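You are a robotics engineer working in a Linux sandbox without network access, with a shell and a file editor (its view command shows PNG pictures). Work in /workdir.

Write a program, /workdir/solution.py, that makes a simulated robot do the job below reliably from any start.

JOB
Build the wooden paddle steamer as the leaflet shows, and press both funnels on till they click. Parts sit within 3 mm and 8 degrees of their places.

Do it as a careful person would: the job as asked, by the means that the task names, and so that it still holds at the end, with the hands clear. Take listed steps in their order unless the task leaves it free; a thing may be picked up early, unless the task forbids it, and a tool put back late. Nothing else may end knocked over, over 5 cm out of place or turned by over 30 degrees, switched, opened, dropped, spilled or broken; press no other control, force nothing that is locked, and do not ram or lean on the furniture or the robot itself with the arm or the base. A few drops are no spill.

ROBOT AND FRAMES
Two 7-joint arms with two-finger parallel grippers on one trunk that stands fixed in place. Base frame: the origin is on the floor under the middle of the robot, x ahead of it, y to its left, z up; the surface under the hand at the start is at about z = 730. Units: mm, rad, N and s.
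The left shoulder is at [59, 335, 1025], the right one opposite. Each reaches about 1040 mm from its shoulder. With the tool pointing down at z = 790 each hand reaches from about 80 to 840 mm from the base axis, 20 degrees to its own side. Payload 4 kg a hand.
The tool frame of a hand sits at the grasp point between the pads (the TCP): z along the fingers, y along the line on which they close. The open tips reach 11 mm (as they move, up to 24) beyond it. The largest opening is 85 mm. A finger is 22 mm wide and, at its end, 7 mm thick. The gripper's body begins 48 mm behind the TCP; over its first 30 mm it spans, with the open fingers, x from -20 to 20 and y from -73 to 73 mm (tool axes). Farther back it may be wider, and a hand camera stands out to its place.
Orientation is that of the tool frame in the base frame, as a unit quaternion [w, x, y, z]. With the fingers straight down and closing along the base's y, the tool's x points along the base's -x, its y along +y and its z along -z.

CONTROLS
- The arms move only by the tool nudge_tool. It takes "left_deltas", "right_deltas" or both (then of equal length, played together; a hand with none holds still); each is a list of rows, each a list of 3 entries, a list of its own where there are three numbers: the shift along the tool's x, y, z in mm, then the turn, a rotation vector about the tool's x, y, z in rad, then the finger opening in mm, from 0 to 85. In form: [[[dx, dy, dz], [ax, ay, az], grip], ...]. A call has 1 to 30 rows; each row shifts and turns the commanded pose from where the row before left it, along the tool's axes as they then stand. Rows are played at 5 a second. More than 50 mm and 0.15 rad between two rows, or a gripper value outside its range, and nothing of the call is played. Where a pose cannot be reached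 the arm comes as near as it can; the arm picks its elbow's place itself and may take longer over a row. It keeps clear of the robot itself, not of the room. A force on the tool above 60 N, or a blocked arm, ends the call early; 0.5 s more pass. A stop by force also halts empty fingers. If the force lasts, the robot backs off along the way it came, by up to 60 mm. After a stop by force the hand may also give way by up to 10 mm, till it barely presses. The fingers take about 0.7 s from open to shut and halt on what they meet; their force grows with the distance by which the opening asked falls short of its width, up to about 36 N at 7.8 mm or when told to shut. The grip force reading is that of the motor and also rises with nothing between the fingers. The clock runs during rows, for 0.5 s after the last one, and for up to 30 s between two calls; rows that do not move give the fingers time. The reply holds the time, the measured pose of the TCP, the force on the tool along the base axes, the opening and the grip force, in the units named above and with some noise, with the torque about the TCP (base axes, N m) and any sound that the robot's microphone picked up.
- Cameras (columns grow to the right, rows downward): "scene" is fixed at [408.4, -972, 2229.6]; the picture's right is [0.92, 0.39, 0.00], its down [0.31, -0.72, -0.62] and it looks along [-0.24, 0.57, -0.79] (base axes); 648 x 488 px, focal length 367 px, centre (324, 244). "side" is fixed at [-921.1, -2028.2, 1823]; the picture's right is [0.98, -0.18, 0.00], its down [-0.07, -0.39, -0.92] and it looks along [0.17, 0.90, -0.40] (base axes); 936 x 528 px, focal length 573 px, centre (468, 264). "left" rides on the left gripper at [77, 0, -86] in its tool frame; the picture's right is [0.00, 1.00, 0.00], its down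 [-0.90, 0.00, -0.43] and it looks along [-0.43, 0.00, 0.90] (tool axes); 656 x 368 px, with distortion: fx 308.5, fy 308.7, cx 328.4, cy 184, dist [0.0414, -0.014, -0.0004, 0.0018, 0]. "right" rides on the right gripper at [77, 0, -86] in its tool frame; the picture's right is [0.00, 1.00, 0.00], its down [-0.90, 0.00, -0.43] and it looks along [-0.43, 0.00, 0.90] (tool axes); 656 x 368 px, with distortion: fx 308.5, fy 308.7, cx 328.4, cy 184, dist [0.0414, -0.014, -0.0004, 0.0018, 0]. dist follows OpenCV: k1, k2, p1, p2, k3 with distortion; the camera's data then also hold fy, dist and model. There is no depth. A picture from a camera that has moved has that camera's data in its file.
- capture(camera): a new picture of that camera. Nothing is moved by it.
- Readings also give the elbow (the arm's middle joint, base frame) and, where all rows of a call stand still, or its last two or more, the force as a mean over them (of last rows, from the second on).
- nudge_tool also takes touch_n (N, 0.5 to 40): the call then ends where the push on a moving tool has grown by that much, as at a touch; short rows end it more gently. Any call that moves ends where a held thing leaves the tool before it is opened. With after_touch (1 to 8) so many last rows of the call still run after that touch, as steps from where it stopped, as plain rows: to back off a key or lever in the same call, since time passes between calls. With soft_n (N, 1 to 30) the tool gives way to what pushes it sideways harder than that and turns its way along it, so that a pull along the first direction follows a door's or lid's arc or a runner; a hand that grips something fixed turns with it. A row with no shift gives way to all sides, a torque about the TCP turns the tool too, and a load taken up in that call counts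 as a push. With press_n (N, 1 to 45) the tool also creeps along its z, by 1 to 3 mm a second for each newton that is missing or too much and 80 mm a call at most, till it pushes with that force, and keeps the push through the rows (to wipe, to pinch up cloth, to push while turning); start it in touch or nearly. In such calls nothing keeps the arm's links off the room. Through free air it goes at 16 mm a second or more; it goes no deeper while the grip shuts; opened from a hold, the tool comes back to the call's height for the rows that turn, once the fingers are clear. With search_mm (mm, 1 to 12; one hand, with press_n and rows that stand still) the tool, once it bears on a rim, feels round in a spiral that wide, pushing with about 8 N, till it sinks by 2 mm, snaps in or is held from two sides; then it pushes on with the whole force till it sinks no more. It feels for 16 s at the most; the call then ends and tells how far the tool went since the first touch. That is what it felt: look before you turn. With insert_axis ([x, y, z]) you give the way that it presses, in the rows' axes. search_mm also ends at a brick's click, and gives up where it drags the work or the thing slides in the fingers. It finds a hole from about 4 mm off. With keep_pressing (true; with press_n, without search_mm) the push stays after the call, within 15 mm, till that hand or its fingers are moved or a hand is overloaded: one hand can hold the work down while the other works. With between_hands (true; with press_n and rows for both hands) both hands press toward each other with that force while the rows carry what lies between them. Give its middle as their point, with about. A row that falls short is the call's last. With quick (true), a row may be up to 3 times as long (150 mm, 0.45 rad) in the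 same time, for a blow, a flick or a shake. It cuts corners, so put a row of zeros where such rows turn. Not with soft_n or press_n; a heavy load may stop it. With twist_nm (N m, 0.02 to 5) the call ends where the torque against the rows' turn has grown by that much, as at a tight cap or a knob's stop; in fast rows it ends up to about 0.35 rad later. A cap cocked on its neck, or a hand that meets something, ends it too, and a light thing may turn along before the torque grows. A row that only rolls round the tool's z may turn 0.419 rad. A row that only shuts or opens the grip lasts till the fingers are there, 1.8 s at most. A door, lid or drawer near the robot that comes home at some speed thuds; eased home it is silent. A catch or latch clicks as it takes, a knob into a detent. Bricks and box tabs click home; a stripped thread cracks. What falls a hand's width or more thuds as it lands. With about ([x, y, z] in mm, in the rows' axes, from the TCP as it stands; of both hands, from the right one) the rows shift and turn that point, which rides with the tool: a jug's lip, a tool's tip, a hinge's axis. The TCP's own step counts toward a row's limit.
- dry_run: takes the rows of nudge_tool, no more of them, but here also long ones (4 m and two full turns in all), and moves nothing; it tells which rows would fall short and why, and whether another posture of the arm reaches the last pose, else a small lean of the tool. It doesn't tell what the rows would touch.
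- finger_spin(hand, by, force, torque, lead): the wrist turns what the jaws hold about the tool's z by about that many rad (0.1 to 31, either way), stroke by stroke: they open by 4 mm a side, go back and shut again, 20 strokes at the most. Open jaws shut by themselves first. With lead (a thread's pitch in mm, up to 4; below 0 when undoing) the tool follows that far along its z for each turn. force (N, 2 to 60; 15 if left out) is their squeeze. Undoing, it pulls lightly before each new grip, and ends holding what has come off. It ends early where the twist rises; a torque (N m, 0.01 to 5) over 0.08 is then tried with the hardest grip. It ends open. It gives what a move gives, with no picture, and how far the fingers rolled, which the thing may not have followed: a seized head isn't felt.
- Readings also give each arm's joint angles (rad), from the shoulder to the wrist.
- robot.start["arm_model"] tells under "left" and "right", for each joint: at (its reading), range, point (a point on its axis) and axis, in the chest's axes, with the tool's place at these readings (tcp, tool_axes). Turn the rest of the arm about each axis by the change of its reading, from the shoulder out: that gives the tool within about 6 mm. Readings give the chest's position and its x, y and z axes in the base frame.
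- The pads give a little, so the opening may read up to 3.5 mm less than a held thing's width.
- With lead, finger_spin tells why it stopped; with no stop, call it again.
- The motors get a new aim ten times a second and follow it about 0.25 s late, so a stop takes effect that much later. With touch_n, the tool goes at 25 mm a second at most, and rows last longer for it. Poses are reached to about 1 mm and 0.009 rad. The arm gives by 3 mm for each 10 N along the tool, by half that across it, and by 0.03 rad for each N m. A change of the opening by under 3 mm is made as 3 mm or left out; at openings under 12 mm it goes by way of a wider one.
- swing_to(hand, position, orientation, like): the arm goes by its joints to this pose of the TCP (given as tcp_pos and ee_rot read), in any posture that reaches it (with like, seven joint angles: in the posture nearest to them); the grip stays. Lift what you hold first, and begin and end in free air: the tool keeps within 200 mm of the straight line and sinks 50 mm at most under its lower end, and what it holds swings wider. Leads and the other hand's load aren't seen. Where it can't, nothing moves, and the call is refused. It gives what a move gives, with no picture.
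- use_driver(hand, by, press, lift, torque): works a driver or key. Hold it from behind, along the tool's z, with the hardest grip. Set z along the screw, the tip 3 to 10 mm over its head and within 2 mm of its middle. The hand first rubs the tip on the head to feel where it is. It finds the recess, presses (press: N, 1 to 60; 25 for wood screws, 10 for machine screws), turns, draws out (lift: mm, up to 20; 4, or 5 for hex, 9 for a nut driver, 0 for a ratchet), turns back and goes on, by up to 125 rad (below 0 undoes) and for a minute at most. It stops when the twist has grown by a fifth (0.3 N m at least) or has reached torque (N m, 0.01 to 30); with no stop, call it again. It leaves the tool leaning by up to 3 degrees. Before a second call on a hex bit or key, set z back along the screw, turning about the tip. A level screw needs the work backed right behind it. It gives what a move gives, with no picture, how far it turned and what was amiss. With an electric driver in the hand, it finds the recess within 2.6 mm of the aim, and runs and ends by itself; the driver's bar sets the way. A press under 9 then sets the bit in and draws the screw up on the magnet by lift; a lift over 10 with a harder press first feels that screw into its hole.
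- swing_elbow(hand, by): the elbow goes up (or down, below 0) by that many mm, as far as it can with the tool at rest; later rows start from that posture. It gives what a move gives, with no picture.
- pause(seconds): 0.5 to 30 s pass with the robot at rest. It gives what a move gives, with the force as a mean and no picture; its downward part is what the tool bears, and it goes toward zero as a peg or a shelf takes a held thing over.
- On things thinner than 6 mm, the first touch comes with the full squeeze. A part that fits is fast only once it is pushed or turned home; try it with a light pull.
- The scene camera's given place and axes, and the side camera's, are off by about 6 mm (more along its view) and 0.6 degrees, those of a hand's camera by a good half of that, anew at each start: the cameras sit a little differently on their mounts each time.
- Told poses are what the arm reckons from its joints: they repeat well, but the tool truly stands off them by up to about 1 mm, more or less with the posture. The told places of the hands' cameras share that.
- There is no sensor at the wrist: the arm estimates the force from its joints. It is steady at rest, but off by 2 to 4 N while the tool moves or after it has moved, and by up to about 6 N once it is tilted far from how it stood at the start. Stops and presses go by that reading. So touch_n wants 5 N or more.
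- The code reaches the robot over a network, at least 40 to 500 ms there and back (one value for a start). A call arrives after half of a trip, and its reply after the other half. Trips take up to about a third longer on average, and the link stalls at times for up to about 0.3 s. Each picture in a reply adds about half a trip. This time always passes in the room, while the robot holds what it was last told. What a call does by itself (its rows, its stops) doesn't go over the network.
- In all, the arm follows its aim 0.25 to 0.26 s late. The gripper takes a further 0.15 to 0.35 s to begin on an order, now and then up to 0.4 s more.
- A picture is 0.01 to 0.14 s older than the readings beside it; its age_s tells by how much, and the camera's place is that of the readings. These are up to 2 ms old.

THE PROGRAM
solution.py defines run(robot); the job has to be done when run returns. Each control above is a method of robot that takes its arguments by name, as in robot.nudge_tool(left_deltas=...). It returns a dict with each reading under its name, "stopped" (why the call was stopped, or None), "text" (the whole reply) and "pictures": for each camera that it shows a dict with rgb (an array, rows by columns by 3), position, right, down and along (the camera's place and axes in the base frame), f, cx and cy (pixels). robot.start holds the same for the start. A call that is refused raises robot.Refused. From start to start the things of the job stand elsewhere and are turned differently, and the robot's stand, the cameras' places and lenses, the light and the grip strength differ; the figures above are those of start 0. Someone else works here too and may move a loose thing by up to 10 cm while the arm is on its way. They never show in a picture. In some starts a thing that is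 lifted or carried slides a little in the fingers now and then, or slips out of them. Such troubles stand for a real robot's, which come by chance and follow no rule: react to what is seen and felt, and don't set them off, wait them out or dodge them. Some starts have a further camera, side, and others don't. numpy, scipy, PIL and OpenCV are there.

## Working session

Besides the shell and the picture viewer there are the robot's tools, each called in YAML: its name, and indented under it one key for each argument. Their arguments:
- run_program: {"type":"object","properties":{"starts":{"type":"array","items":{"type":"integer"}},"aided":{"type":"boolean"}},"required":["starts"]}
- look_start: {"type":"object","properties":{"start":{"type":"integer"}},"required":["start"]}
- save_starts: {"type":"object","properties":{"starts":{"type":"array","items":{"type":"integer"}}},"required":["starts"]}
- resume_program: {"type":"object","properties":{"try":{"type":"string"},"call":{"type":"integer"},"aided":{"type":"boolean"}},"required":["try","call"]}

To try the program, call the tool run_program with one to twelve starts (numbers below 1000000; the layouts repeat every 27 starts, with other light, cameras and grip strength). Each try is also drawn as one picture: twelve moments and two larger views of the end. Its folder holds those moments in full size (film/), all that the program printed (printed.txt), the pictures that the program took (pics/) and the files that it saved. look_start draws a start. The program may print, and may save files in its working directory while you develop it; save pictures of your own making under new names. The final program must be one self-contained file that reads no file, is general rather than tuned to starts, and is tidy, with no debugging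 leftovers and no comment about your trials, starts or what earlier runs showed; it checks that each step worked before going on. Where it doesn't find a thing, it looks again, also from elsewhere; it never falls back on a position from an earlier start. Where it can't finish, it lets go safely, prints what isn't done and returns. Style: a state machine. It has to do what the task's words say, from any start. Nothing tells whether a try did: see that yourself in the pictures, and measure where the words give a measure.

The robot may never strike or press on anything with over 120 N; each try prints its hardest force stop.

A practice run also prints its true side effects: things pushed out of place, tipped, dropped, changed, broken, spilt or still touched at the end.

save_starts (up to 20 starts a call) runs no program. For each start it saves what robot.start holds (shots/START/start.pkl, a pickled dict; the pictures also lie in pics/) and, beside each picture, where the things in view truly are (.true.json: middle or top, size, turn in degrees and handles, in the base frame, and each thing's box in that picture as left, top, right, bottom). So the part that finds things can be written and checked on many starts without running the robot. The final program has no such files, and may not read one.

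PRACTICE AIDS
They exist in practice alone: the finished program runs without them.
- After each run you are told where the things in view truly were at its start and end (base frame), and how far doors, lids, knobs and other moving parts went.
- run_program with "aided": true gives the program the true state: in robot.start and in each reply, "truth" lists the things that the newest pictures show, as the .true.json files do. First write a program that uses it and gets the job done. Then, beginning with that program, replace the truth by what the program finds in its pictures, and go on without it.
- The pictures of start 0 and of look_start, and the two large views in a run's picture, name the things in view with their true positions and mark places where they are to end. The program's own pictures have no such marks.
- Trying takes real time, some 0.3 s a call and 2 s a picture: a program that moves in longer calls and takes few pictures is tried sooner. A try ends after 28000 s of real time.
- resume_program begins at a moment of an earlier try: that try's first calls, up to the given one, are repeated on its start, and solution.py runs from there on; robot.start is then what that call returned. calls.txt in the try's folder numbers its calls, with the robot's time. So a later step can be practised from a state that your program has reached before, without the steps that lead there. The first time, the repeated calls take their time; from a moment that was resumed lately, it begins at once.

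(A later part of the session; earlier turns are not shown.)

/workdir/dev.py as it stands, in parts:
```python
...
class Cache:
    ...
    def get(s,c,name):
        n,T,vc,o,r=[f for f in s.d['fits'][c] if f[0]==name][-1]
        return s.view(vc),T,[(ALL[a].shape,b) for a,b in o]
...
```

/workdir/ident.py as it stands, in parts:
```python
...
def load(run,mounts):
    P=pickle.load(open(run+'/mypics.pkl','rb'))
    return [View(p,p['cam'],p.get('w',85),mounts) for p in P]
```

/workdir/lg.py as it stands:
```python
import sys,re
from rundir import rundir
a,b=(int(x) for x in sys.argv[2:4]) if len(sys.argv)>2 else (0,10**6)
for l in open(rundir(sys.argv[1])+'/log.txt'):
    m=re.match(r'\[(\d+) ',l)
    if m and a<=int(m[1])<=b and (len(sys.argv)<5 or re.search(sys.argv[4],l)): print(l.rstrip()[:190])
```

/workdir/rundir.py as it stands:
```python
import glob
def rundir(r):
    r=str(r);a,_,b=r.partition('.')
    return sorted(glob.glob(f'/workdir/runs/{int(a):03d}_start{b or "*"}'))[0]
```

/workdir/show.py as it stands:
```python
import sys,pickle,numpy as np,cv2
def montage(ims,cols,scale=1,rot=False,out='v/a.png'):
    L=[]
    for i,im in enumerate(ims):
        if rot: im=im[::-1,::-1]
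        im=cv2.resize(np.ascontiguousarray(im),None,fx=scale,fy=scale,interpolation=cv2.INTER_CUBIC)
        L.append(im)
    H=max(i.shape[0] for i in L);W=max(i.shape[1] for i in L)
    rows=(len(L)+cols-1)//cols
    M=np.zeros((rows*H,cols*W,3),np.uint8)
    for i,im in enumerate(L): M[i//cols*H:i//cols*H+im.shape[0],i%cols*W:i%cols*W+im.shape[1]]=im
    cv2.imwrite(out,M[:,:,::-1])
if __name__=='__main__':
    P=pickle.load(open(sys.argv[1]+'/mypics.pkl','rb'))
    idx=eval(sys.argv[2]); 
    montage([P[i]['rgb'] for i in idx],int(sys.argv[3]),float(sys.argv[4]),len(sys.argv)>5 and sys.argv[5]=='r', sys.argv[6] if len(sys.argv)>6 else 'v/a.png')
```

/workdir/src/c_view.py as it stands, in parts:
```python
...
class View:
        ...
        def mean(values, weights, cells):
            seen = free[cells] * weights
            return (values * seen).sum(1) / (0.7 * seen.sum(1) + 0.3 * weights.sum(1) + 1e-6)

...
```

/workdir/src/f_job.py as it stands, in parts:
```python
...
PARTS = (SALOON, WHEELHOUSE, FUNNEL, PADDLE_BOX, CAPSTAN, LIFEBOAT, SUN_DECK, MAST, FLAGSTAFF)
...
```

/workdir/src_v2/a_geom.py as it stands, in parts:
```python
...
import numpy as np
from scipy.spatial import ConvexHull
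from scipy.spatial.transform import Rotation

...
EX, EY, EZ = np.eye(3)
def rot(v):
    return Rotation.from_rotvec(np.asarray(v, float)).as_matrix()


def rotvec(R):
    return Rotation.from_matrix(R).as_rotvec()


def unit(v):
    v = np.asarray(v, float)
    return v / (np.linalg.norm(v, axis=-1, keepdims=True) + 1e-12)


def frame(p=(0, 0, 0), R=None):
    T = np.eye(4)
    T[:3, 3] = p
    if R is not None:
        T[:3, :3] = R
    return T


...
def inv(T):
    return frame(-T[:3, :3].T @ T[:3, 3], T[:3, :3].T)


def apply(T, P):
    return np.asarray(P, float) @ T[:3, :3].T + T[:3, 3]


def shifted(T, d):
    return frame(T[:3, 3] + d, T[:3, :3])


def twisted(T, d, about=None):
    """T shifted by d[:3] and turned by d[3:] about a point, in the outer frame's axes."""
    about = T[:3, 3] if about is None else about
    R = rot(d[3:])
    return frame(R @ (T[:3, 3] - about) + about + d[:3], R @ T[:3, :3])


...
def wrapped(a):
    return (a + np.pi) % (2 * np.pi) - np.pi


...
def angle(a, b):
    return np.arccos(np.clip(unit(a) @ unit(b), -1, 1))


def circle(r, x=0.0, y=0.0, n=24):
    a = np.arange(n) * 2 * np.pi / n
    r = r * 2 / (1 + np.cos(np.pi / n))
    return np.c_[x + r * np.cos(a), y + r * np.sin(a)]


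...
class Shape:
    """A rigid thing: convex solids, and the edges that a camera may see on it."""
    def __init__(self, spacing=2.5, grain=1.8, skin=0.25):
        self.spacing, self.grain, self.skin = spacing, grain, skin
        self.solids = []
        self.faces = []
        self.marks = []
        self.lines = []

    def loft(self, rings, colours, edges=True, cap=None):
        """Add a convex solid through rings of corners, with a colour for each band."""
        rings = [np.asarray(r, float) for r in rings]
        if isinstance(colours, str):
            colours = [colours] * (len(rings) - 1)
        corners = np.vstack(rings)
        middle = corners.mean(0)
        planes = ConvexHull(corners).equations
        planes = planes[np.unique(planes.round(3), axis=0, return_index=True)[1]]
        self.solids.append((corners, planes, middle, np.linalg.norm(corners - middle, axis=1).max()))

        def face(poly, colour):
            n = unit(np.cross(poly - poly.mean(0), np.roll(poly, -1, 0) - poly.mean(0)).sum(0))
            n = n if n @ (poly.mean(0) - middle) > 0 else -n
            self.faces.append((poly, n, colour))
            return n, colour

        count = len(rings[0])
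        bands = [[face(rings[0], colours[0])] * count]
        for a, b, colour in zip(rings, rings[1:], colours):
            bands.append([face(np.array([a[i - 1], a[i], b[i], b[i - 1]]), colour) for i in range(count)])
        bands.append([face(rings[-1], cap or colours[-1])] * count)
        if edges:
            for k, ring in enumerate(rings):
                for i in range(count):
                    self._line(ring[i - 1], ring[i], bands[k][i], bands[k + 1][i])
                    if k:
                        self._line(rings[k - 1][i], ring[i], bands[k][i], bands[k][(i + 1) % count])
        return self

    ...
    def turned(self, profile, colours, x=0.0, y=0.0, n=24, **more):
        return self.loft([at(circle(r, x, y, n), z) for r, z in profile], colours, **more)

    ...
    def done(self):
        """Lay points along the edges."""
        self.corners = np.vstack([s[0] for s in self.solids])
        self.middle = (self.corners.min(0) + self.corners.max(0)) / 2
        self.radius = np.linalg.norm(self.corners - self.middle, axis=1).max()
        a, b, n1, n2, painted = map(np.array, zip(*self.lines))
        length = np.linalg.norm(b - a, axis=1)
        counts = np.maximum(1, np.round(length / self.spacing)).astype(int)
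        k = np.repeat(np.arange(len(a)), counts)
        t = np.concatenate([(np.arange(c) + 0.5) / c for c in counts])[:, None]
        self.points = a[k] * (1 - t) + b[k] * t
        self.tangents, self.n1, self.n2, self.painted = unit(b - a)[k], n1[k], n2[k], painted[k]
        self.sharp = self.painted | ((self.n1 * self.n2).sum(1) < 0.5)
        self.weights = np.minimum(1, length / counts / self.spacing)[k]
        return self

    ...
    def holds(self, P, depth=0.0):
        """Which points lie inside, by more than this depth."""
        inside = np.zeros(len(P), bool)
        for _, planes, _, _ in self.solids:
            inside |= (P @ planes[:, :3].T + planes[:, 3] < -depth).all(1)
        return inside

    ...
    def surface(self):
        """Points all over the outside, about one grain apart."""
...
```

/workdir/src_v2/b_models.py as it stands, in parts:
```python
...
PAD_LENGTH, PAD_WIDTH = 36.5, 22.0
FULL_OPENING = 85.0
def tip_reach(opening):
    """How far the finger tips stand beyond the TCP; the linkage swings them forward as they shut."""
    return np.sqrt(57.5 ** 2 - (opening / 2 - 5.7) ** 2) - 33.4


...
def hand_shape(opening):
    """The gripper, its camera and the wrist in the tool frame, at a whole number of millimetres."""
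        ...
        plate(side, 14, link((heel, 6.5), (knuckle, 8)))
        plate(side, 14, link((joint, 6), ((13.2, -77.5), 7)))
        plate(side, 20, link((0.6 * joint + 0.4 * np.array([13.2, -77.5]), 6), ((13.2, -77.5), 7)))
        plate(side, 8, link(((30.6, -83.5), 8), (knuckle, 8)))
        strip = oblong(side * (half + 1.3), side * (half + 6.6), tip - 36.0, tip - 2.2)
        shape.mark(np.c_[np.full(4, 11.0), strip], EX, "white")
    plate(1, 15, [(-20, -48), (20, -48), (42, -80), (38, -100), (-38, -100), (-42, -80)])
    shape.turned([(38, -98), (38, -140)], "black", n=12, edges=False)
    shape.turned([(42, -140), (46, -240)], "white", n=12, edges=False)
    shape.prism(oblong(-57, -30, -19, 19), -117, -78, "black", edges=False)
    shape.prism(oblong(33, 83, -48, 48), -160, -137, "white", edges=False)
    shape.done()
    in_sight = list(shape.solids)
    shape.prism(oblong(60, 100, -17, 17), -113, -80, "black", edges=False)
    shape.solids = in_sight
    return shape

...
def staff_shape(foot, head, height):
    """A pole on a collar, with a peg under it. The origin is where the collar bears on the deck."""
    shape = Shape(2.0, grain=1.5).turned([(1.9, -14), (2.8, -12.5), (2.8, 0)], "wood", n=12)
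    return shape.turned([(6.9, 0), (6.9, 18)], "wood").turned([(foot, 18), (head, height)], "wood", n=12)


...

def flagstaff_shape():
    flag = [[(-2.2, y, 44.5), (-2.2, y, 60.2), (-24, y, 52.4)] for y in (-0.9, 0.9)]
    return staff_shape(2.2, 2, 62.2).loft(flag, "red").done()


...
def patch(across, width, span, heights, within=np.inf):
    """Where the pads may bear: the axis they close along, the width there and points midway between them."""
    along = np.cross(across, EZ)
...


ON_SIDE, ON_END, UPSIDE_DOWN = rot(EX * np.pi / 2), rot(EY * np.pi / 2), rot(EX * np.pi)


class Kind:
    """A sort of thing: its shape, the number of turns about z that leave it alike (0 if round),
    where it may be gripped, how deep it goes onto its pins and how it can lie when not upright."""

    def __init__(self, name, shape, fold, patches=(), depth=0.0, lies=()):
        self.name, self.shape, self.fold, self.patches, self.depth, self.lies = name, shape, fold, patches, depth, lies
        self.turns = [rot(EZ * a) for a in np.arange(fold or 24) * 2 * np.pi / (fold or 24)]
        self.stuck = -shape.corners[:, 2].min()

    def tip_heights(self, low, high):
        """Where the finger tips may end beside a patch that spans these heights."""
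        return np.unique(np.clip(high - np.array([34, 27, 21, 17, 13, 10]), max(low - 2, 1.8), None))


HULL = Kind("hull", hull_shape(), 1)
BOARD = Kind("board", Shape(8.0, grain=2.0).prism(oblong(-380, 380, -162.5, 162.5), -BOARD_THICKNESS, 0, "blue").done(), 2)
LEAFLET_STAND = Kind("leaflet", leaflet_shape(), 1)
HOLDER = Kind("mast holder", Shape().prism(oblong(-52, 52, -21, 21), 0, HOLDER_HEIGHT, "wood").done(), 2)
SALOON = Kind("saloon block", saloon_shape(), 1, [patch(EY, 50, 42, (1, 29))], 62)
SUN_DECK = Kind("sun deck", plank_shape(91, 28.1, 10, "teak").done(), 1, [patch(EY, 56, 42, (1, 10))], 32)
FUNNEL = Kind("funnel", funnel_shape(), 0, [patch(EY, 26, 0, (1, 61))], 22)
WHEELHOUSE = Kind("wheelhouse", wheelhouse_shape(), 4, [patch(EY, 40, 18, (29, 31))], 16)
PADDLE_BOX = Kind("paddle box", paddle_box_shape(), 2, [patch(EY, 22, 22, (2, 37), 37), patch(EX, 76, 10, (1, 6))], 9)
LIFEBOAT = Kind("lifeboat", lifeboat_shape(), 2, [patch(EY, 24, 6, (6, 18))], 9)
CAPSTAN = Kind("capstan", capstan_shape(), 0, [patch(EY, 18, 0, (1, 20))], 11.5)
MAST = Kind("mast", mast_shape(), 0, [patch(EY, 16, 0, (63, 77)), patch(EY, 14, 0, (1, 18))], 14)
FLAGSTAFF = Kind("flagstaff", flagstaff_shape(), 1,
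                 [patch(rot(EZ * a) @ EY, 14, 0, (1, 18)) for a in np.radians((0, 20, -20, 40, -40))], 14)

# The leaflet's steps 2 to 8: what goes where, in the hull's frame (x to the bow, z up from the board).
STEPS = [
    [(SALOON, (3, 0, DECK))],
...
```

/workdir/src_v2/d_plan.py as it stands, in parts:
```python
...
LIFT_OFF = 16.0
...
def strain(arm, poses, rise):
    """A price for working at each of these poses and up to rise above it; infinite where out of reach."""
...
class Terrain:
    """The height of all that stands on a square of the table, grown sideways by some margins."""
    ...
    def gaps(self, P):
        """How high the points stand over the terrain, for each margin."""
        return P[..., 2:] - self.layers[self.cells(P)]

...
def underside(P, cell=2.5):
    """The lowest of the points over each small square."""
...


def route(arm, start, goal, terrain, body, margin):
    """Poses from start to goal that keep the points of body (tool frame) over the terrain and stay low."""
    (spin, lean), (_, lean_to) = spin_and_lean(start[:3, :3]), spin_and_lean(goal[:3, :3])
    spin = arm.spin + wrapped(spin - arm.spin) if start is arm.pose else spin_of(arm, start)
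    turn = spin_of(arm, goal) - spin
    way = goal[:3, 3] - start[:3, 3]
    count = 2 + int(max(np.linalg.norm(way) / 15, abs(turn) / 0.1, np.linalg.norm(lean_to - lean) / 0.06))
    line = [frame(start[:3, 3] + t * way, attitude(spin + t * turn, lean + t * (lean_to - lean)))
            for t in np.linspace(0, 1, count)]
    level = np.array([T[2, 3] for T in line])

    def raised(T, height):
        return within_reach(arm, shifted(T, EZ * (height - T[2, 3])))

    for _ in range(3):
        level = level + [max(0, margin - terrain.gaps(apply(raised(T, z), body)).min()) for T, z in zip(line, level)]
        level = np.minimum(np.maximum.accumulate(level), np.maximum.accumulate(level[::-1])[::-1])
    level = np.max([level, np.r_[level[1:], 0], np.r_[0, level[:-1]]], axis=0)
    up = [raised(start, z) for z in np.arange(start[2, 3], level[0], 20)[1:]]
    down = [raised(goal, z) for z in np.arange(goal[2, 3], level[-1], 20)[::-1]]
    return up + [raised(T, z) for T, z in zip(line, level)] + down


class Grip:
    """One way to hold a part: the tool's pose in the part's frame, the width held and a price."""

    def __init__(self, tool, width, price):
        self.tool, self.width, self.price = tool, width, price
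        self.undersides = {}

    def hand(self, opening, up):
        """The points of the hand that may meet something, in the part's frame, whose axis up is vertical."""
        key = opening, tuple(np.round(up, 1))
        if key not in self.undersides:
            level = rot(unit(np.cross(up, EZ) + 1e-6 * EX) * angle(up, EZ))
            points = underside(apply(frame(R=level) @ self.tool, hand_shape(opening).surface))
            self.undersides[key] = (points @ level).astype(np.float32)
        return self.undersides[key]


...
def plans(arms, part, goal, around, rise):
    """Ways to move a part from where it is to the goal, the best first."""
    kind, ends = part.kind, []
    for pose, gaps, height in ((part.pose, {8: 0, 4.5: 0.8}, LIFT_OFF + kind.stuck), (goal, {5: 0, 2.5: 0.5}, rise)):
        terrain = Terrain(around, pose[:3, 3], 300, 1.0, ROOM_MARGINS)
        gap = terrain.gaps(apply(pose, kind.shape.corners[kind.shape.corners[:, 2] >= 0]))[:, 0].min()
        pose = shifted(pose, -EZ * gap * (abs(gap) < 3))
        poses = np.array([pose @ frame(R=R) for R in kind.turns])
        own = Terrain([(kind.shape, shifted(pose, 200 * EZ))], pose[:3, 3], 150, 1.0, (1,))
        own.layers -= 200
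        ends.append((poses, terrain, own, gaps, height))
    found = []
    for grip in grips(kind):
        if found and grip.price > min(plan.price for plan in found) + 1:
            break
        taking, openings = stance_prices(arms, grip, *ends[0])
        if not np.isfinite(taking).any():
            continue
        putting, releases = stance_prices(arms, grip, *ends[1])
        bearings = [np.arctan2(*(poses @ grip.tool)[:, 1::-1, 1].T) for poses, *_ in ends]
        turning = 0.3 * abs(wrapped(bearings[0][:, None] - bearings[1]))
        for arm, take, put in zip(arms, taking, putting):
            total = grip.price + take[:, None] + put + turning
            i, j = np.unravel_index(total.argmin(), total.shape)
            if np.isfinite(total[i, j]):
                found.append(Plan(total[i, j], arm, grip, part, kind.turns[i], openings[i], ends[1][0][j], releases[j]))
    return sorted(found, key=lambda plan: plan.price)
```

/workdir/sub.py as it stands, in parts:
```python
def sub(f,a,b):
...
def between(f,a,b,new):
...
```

View /workdir/v/a.png

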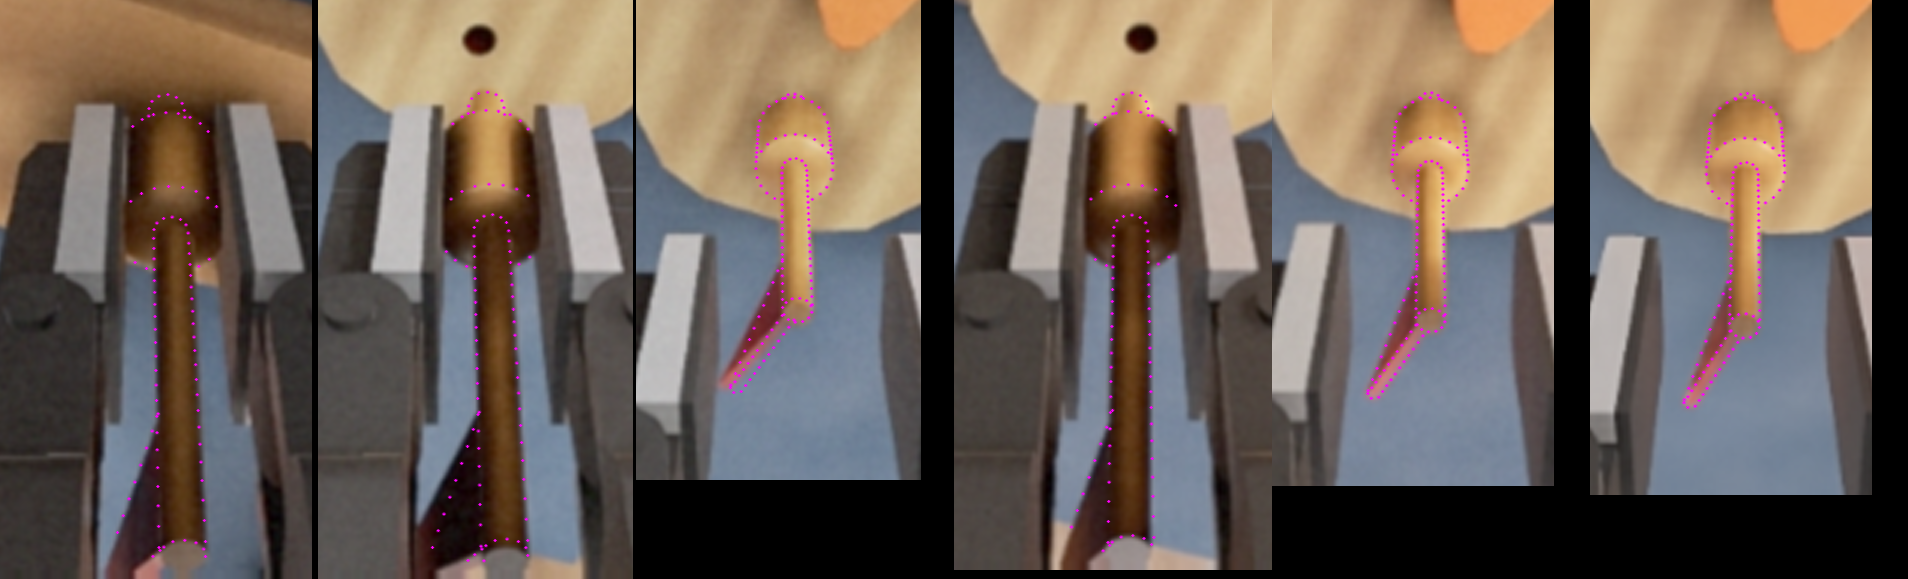

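```bash
cd /workdir && cat > t12.py <<'E'
from dev import *
def pose(r,h):
    w,x,y,z=r[h+'_ee_rot'];return frame(r[h+'_tcp_pos'],Rotation.from_quat([x,y,z,w]).as_matrix())
D=[]
for run in '15.7 15.8 15.11 15.12 15.14 14.3 14.4 14.5'.split():
    L=pickle.load(open(rundir(run)+'/rec.pkl','rb'));last=L[0][2];prev={}
    for n,a,r in L[1:]:
        if n!='nudge_tool': continue
        h='left' if 'left_deltas' in a else 'right';T=pose(last,h);T0=T
        for d,w,g in a[h+'_deltas']: T=T@frame(d,rot(w))
        e=pose(r,h)[:3,3]-T[:3,3];mv=T[:3,3]-T0[:3,3];er=np.degrees(rotvec(pose(r,h)[:3,:3]@T[:3,:3].T))
        if not r['stopped'] and 'press_n' not in a and abs(r[h+'_wrist_force'][2])<3.5 and abs(last[h+'_wrist_force'][2])<3.5: D.append((np.linalg.norm(mv),*e,*mv,*prev.get(h,np.zeros(3)),'touch_n' in a,*er))
        prev[h]=e;last=r
D=np.array(D)
for a,b in((0,.01),(.01,2),(2,5),(5,15),(15,30),(30,70),(70,2000)):
    for t in(0,1):
        X=D[(D[:,0]>=a)&(D[:,0]<b)&(D[:,10]==t)]
        if len(X)>2: print(a,b,t,len(X),'mean',X[:,1:4].mean(0),'sd',X[:,1:4].std(0),'corr prev',np.array([np.corrcoef(X[:,1+i],X[:,7+i])[0,1] for i in range(3)]),'rot sd',X[:,11:14].std(0))
X=D[(D[:,0]>.01)&(D[:,0]<3)];print(np.c_[X[:,4:7],X[:,1:4]][:14])
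E
python t12.py
```

```text
0 0.01 0 149 mean [0.03 0.03 0.25] sd [0.3  0.32 0.39] corr prev [-0.24 -0.34  0.16] rot sd [0.09 0.09 0.09]
0.01 2 0 86 mean [-0.15 -0.08 -0.25] sd [0.53 0.57 0.94] corr prev [-0.45 -0.62 -0.11] rot sd [0.17 0.2  0.19]
2 5 0 25 mean [-0.13  0.01 -0.33] sd [0.7  0.53 1.1 ] corr prev [-0.59 -0.41 -0.43] rot sd [0.14 0.16 0.13]
5 15 0 36 mean [0.1  0.03 0.11] sd [0.42 0.45 0.56] corr prev [-0.24 -0.58 -0.08] rot sd [0.19 0.17 0.19]
15 30 0 184 mean [-0.03 -0.01 -0.21] sd [0.42 0.48 0.57] corr prev [-0.41 -0.5  -0.02] rot sd [0.15 0.12 0.13]
15 30 1 12 mean [-0.    0.03  1.89] sd [0.3  0.38 0.89] corr prev [-0.41 -0.17 -0.17] rot sd [0.24 0.16 0.13]
30 70 0 110 mean [-0.14 -0.07 -6.27] sd [0.47 0.5  4.22] corr prev [ 0.07  0.02 -0.11] rot sd [0.18 0.22 0.08]
30 70 1 87 mean [-0.03  0.02 -0.09] sd [0.45 0.51 0.86] corr prev [-0.31 -0.41 -0.24] rot sd [0.21 0.19 0.2 ]
70 2000 0 298 mean [0.11 0.04 0.21] sd [0.93 0.77 1.08] corr prev [-0.09 -0.24 -0.03] rot sd [0.19 0.2  0.19]
70 2000 1 8 mean [-0.12  0.27  0.05] sd [0.36 0.59 0.81] corr prev [ 0.22 -0.23 -0.47] rot sd [0.15 0.1  0.18]
[[ 0.74  0.35  0.    0.06 -0.05  0.  ]
 [-0.64  1.42  0.   -0.16 -0.32 -0.7 ]
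 [-2.4   1.65  0.    0.2   0.55 -0.4 ]
 [-2.21 -1.3   0.   -1.19  0.7  -2.3 ]
 [ 0.    0.    1.23  0.    0.   -0.63]
 [-2.39  1.5   0.    0.79  0.1   0.5 ]
 [-0.48  1.56  0.    0.38  0.74 -0.2 ]
 [-0.87  2.02  0.   -0.73  0.18 -0.1 ]
 [-0.43 -0.06  0.   -0.17 -0.54  0.2 ]
 [-1.92 -1.97  0.   -0.98 -1.13 -0.7 ]
 [-1.04  1.55  0.    0.24 -0.45  0.  ]
 [ 0.19  2.4   0.5  -0.39  0.4   0.4 ]
 [-1.01  0.6   0.    0.11 -0.    0.6 ]
 [ 0.72  0.17  0.    0.18 -0.07 -0.2 ]]
```

```bash
cd /workdir; python lg.py 14.6 180 215 '==|insert|push|left|verify|hull'; grep -h "== " runs/015_start7/log.txt runs/015_start14/log.txt | cut -c1-90
```

```text
[190 339s]    hull [0.12 0.6 ] (0.0 0.0 0.0|0.0 0.0 0.0) off (-0.6 1.1 33.6|-0.2 -0.1 0.2)
[192 340s]    hull [0.03 0.51] (0.0 0.0 0.0|0.0 0.0 0.0) off (0.1 -0.5 14.5|0.1 -0.1 0.2)
[193 344s] insert False [0.84 0.39 1.71] [-1.2  0.7  7.7]
[194 345s] push 12 {}  [-2.3  1.4 11.3] 818.8
[194 345s] left [1.44 0.09 1.21]
[197 349s] verify [0.11 1.  ] (0.0 0.0 0.0|0.0 0.0 0.0)
[197 349s] == paddle box left 2.4 w 76 pitch 16 [ 0.   -1.7  18.45] 85 85
[208 366s]    hull [0.32 0.3 ] (1.1 2.2 -3.3|-0.0 -0.1 -0.3) off (-1.4 -3.2 35.7|-0.0 -0.2 0.3)
[210 368s]    hull [0.67 0.12] (-0.8 0.5 -0.1|0.0 0.0 -0.2) off (1.1 -0.2 14.2|0.1 -0.2 0.5)
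[211 372s] insert True [-0.03 -0.35  3.61] [ 1.7 -0.5  3.6]
[212 373s] push 12 {}  [-0.6  0.7 11.9] 820.6
[212 373s] left [ 0.17 -0.55  3.51]
[213 375s] push 20 {}  [-2.   0.4 16.4] 810.9
[30 60s] == saloon block right 1.3 w 50 pitch 16 [ 3.52  0.   24.79] 66 60
[52 123s] == sun deck right 6.5 w 56 pitch 48 [ 8.62  0.   23.09] 72 66
[72 154s] == funnel right 0.4 w 26 pitch 0 [ 0.    0.   50.63] 42 36
[93 188s] == funnel left 0.9 w 26 pitch 16 [ 4.31  0.   52.75] 42 36
[122 235s] == wheelhouse right 1.1 w 40 pitch 8 [ 1.99  0.   50.61] 56 50
[144 269s] == paddle box right 4.8 w 76 pitch -8 [ 0.    4.19 17.36] 85 85
[165 310s] == paddle box left 3.5 w 76 pitch 16 [ 0.   -1.7  18.45] 85 85
[188 350s] == capstan right 1.8 w 18 pitch 0 [ 0.    0.   25.81] 34 28
[210 387s] == lifeboat left 5.2 w 24 pitch -24 [-12.41   0.    31.17] 40 34
[233 427s] == mast left 2.5 w 16 pitch 16 [ 4.43  0.   87.15] 32 26
[253 460s] == flagstaff left 2.2 w 14 pitch 0 [ 0.    0.   25.89] 30 24
[30 55s] == saloon block right 0.4 w 50 pitch 0 [ 0.    0.   22.56] 66 60
[42 94s] == saloon block right 0.5 w 50 pitch 8 [ 1.78  0.   23.89] 66 60
[62 123s] == sun deck right 2.2 w 56 pitch 24 [ 4.72  0.   24.18] 72 66
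[82 149s] == funnel right 0.4 w 26 pitch 0 [ 0.    0.   50.63] 42 36
[103 178s] == funnel left 1.0 w 26 pitch 16 [ 4.31  0.   52.75] 42 36
[132 219s] == wheelhouse right 0.9 w 40 pitch 0 [ 0.    0.   49.29] 56 50
[154 251s] == paddle box right 2.5 w 76 pitch -8 [ 0.    7.53 17.36] 85 85
[174 284s] == paddle box right 2.6 w 76 pitch 16 [ 0.   -1.7  18.45] 85 85
[193 309s] == capstan right 1.8 w 18 pitch 0 [ 0.    0.   25.81] 34 28
[215 348s] == lifeboat left 5.1 w 24 pitch -24 [-12.41   0.    30.17] 40 34
[240 391s] == mast left 2.6 w 16 pitch 16 [ 4.43  0.   87.15] 32 26
[260 419s] == flagstaff left 2.2 w 14 pitch 0 [ 0.    0.   25.89] 30 24
```

```bash
cd /workdir && cat > e1.py <<'E'
from sub import *
sub('a_geom.py',"from scipy.spatial import ConvexHull\n","from scipy.optimize import linprog\nfrom scipy.spatial import ConvexHull\n")
sub('a_geom.py','''def circle(r,''','''def levelling(up):
    """The shortest turn that makes this direction point up."""
    return rot(unit(np.cross(up, EZ) + 1e-6 * EY) * angle(up, EZ))


def circle(r,''')
sub('a_geom.py','''        planes = ConvexHull(corners).equations
        planes = planes[np.unique(planes.round(3), axis=0, return_index=True)[1]]
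''','''        solid = ConvexHull(corners)
        planes = solid.equations[np.unique(solid.equations.round(3), axis=0, return_index=True)[1]]
        self.volumes.append(solid.volume)
''')
sub('a_geom.py',"        self.faces = []\n","        self.volumes = []\n        self.faces = []\n")
sub('a_geom.py',"        self.radius = np.linalg.norm(self.corners - self.middle","        self.mass_centre = np.average([(s[0].min(0) + s[0].max(0)) / 2 for s in self.solids], 0, self.volumes)\n        self.radius = np.linalg.norm(self.corners - self.middle")
sub('b_models.py','shape.turned([(42, -140), (46, -240)]','shape.turned([(42, -140), (46, -240), (46, -355)]')
between('b_models.py',"ON_SIDE, ON_END","HULL = Kind",'''class Kind:
    """A sort of thing: its shape, the number of turns about z that leave it alike (0 if round),
    where it may be gripped and how deep it goes onto its pins."""

    def __init__(self, name, shape, fold, patches=(), depth=0.0):
        self.name, self.shape, self.fold, self.patches, self.depth = name, shape, fold, patches, depth
        self.turns = np.array([frame(R=rot(EZ * a)) for a in np.arange(fold or 24) * 2 * np.pi / (fold or 24)])
        self.peg = -shape.corners[:, 2].min()

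    @cached_property
    def attitudes(self):
        """The ways in which the thing can rest on a flat top, the most upright first."""
        planes, centre = ConvexHull(self.shape.corners).equations, self.shape.mass_centre
        heights = -(planes[:, :3] @ centre + planes[:, 3])
        feet = centre + heights[:, None] * planes[:, :3]
        steady = ((feet @ planes[:, :3].T + planes[:, 3]).max(1) < 0.05) & (heights < 2.6 * heights.min())
        ups = []
        for k in sorted(np.flatnonzero(steady), key=lambda k: (round(heights[k], 1), abs(planes[k, 1]))):
            up = -planes[k, :3]
            up = up if self.fold else np.array([np.hypot(up[0], up[1]), 0, up[2]])
            if all(angle(apply(turn, up), other) > 0.7 for turn in self.turns for other in ups):
                ups.append(up)
        return [levelling(up) for up in sorted(ups, key=lambda up: -up[2])]


''')
sub('b_models.py',"np.radians((0, 20, -20, 40, -40))], 14)","np.radians(np.arange(-80, 91, 10))], 14)")
sub('b_models.py',"[patch(EY, 24, 6, (6, 18))], 9)","[patch(EY, 24, 6, (6, 18)), patch(EX, 61, 0, (8, 18))], 9)")
sub('b_models.py','''def flagstaff_shape():
    flag = [[(-2.2, y, 44.5), (-2.2, y, 60.2), (-24, y, 52.4)] for y in (-0.9, 0.9)]
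    return staff_shape(2.2, 2, 62.2).loft(flag, "red").done()
''','''def with_flag(shape):
    return shape.loft([[(-2.2, y, 44.5), (-2.2, y, 60.2), (-24, y, 52.4)] for y in (-0.9, 0.9)], "red").done()
''')
sub('b_models.py','flagstaff_shape(), 1,','with_flag(staff_shape(2.2, 2, 62.2)), 1,')
sub('b_models.py','\n# The leaflet\'s steps','FLAG = with_flag(Shape(1.0))\n\n# The leaflet\'s steps')

between('d_plan.py',"def route(","def route(",'''def settled(shape, pose, terrain):
    """The pose that a shape takes when it is let down onto the terrain and tips till it rests."""
    for _ in range(4):
        P, centre = underside(apply(pose, shape.surface), 4.0), apply(pose, shape.mass_centre)
        x, y, _ = (P - centre).T
        rise, *tip = linprog((1, 0, 0), -np.c_[np.ones(len(P)), y, -x], terrain.gaps(P)[:, 0],
                             bounds=[(None, None), (-0.15, 0.15), (-0.15, 0.15)]).x
        pose = twisted(pose, np.r_[0, 0, rise, tip, 0], centre)
    return pose


''')
between('d_plan.py',"class Grip:",None,'''def up_of(pose):
    """The vertical in a thing's own frame, rounded."""
    return (0, 0, 1) if pose[2, 2] > 0.995 else tuple(pose[2, :3].round(2))


class Grip:
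    """One way to hold a part: the tool's pose in the part's frame, the width held and a price."""

    def __init__(self, tool, width, price):
        self.tool, self.width, self.price = tool, width, price
        self.undersides = {}

    def hand(self, opening, up):
        """The points of the hand that may meet something, in the part's frame, whose axis up is vertical."""
        if (opening, up) not in self.undersides:
            points = underside(apply(frame(R=levelling(up)) @ self.tool, hand_shape(opening).surface))
            self.undersides[opening, up] = (points @ levelling(up)).astype(np.float32)
        return self.undersides[opening, up]


@lru_cache(maxsize=None)
def grips(kind, up):
    """Ways to hold a part that rests with this axis up, so that the pads bear well on it
    and the rest of the hand keeps off it."""
    found, upright = [], up[2] == 1
    body, corners = kind.shape.surface[::5], kind.shape.corners
    pitches = np.radians(np.arange(-48, 49, 8) if upright else np.arange(-64, 65, 8))
    for (across, width, points), side, pitch in product(kind.patches, (1, -1), pitches):
        if abs(across @ up) > (0.1 if len(kind.patches) > 2 else 0.6) or side < 0 and upright and kind.fold != 1:
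            continue
        along = unit(np.cross(across, up))
        rise = np.cross(along, across)
        fingers = rot(side * across * pitch) @ -rise
        R = np.column_stack([np.cross(side * across, fingers), side * across, fingers])
        spans, heights = points @ along, points @ rise
        ground = 0 if upright else (corners[abs(corners @ along - spans.mean()) < np.ptp(spans) / 2 + 10] @ rise).min()
        offsets = np.linspace(spans.min(), spans.max(), 7) if np.ptp(spans) > 12 else [spans.mean()]
        levels = np.maximum(heights.max() - np.array([34, 27, 21, 17, 13, 10]), max(heights.min() - 10, ground + 1.8))
        for offset, level in product(offsets, np.unique(levels)):
            tip = (offset + 8 * fingers @ along) * along + (level + 11 * abs(np.sin(pitch))) * rise
            local = (points - tip) @ R
            borne = points[(abs(local[:, 0]) <= PAD_WIDTH / 2) & (local[:, 2] <= 0) & (local[:, 2] >= -PAD_LENGTH)]
            tool = frame(tip - tip_reach(width) * fingers, R)
            if len(borne) < 6 or hand_shape(width).holds(apply(inv(tool), body), 1.5).any():
                continue
            spread, overlap = np.sqrt(borne.var(0).sum()), heights.max() - level
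            off_centre = abs((borne.mean(0) - kind.shape.mass_centre) @ along)
            price = (pitch / 0.5) ** 2 + (6 / spread) ** 2 + (off_centre / 16) ** 2 + (5 / overlap) ** 2
            found.append(Grip(tool, width, price))
    return found


ROOM_MARGINS = (1.5, 3, 5, 8)
ROOM_PRICES = np.array([np.inf, 5, 1.8, 0.6, 0])


class Site:
    """Where a part is taken or put down: poses of it that differ by turns about the vertical, and what stands round.
    gaps are the openings to choose from, on each side of the part, with their prices."""

    def __init__(self, kind, poses, around, gaps):
        self.poses, self.gaps, self.up = np.array(poses), gaps, up_of(poses[0])
        shape, middle = kind.shape, apply(poses[0], kind.shape.middle)
        self.terrain = Terrain(around, middle, 340, 1.0, ROOM_MARGINS)
        self.sunk = max(0, -self.terrain.gaps(apply(poses[0], shape.surface))[:, 0].min())
        gap = self.terrain.gaps(apply(poses[0], shape.corners[shape.corners[:, 2] >= 0]))[:, 0].min()
        self.snug = np.array([shifted(pose, -EZ * gap * (abs(gap) < 3)) for pose in poses])
        self.own = Terrain([(shape, shifted(self.snug[0], 200 * EZ))], middle, 150, 1.0, (1,))
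        self.own.layers -= 200

    def prices(self, arms, grip):
        """For each pose: each arm's price for a grip, and the best opening round the part."""
        prices = np.array([strain(arm, self.snug @ grip.tool, self.sunk + LIFT_OFF) for arm in arms])
        rooms = np.full((len(self.gaps), len(self.poses)), np.inf)
        openings = np.minimum(grip.width + 2 * np.array(list(self.gaps)), FULL_OPENING).round().astype(int)
        k = np.flatnonzero(np.isfinite(prices).any(0))

        def room(terrain, opening, k):
            R, p = self.snug[k, :3, :3].astype(np.float32), self.snug[k, None, :3, 3].astype(np.float32)
            return terrain.room(grip.hand(opening, self.up) @ R.transpose(0, 2, 1) + p)

        if len(k):
            shut = room(self.terrain, grip.width, k)
            k, shut = k[shut > 0], shut[shut > 0]
        for i, (opening, extra) in enumerate(zip(openings, self.gaps.values())):
            if len(k) and room(self.own, opening, [0])[0]:
                rooms[i, k] = ROOM_PRICES[np.minimum(shut, room(self.terrain, opening, k))] + extra
        return prices + rooms.min(0), openings[rooms.argmin(0)]


TAKING, PUTTING = {8: 0, 4.5: 0.8}, {5: 0, 2.5: 0.5}


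class Plan:
    """Which arm moves a part from start to goal, with which grip and which openings at the two ends."""

    def __init__(self, price, arm, grip, start, opening, lift, goal, release):
        self.price, self.arm, self.grip = price, arm, grip
        self.start, self.opening, self.lift = start, opening, lift
        self.goal, self.release = goal, release


def plans(arms, kind, source, target):
    """For each arm and each pose at the source, the best way to move a part to the target; the best first."""
    found = {}
    for grip in sorted(grips(kind, source.up), key=lambda grip: grip.price):
        if found and grip.price > min(plan.price for plan in found.values()) + 1:
            break
        if not any(np.isfinite(strain(arm, target.poses @ grip.tool, 0)).any() for arm in arms):
            continue
        taking, openings = source.prices(arms, grip)
        if not np.isfinite(taking).any():
            continue
        putting, releases = target.prices(arms, grip)
        bearings = [np.arctan2(*(site.poses @ grip.tool)[:, 1::-1, 1].T) for site in (source, target)]
        totals = grip.price + taking[..., None] + putting[:, None] + 0.3 * abs(wrapped(bearings[0][:, None] - bearings[1]))
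        for a, i in zip(*np.nonzero(np.isfinite(totals).any(2))):
            j = totals[a, i].argmin()
            if (a, i) not in found or totals[a, i, j] < found[a, i].price:
                found[a, i] = Plan(totals[a, i, j], arms[a], grip, source.poses[i], openings[i], source.sunk + LIFT_OFF,
                                   target.poses[j], releases[j])
    return sorted(found.values(), key=lambda plan: plan.price)
''')
E
python e1.py; sed -i 's/kind\.stuck/kind.peg/g' src/*.py; cat > t12.py <<'E'
from dev import *
for k in PARTS:
    t=time.time();print(k.name,k.shape.mass_centre,[(R[2].round(2),len(grips(k,up_of(frame(R=R))))) for R in k.attitudes],round(time.time()-t,1))
E
python t12.py
```

```text
Traceback (most recent call last):
  File "/workdir/t12.py", line 3, in <module>
    t=time.time();print(k.name,k.shape.mass_centre,[(R[2].round(2),len(grips(k,up_of(frame(R=R))))) for R in k.attitudes],round(time.time()-t,1))
                                                                       ~~~~~^^^^^^^^^^^^^^^^^^^^^
  File "/workdir/src/d_plan.py", line 163, in grips
    ground = 0 if upright else (corners[abs(corners @ along - spans.mean()) < np.ptp(spans) / 2 + 10] @ rise).min()
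                               ~~~~~~~~~~~~~~~~~~~~~~~~~~~~~~~~~~~~~~~~~~~~~~~~~~~~~~~~~~~~~~~~~~~~~~~~~~~~~~~~~~^^
ValueError: zero-size array to reduction operation minimum which has no identity
```

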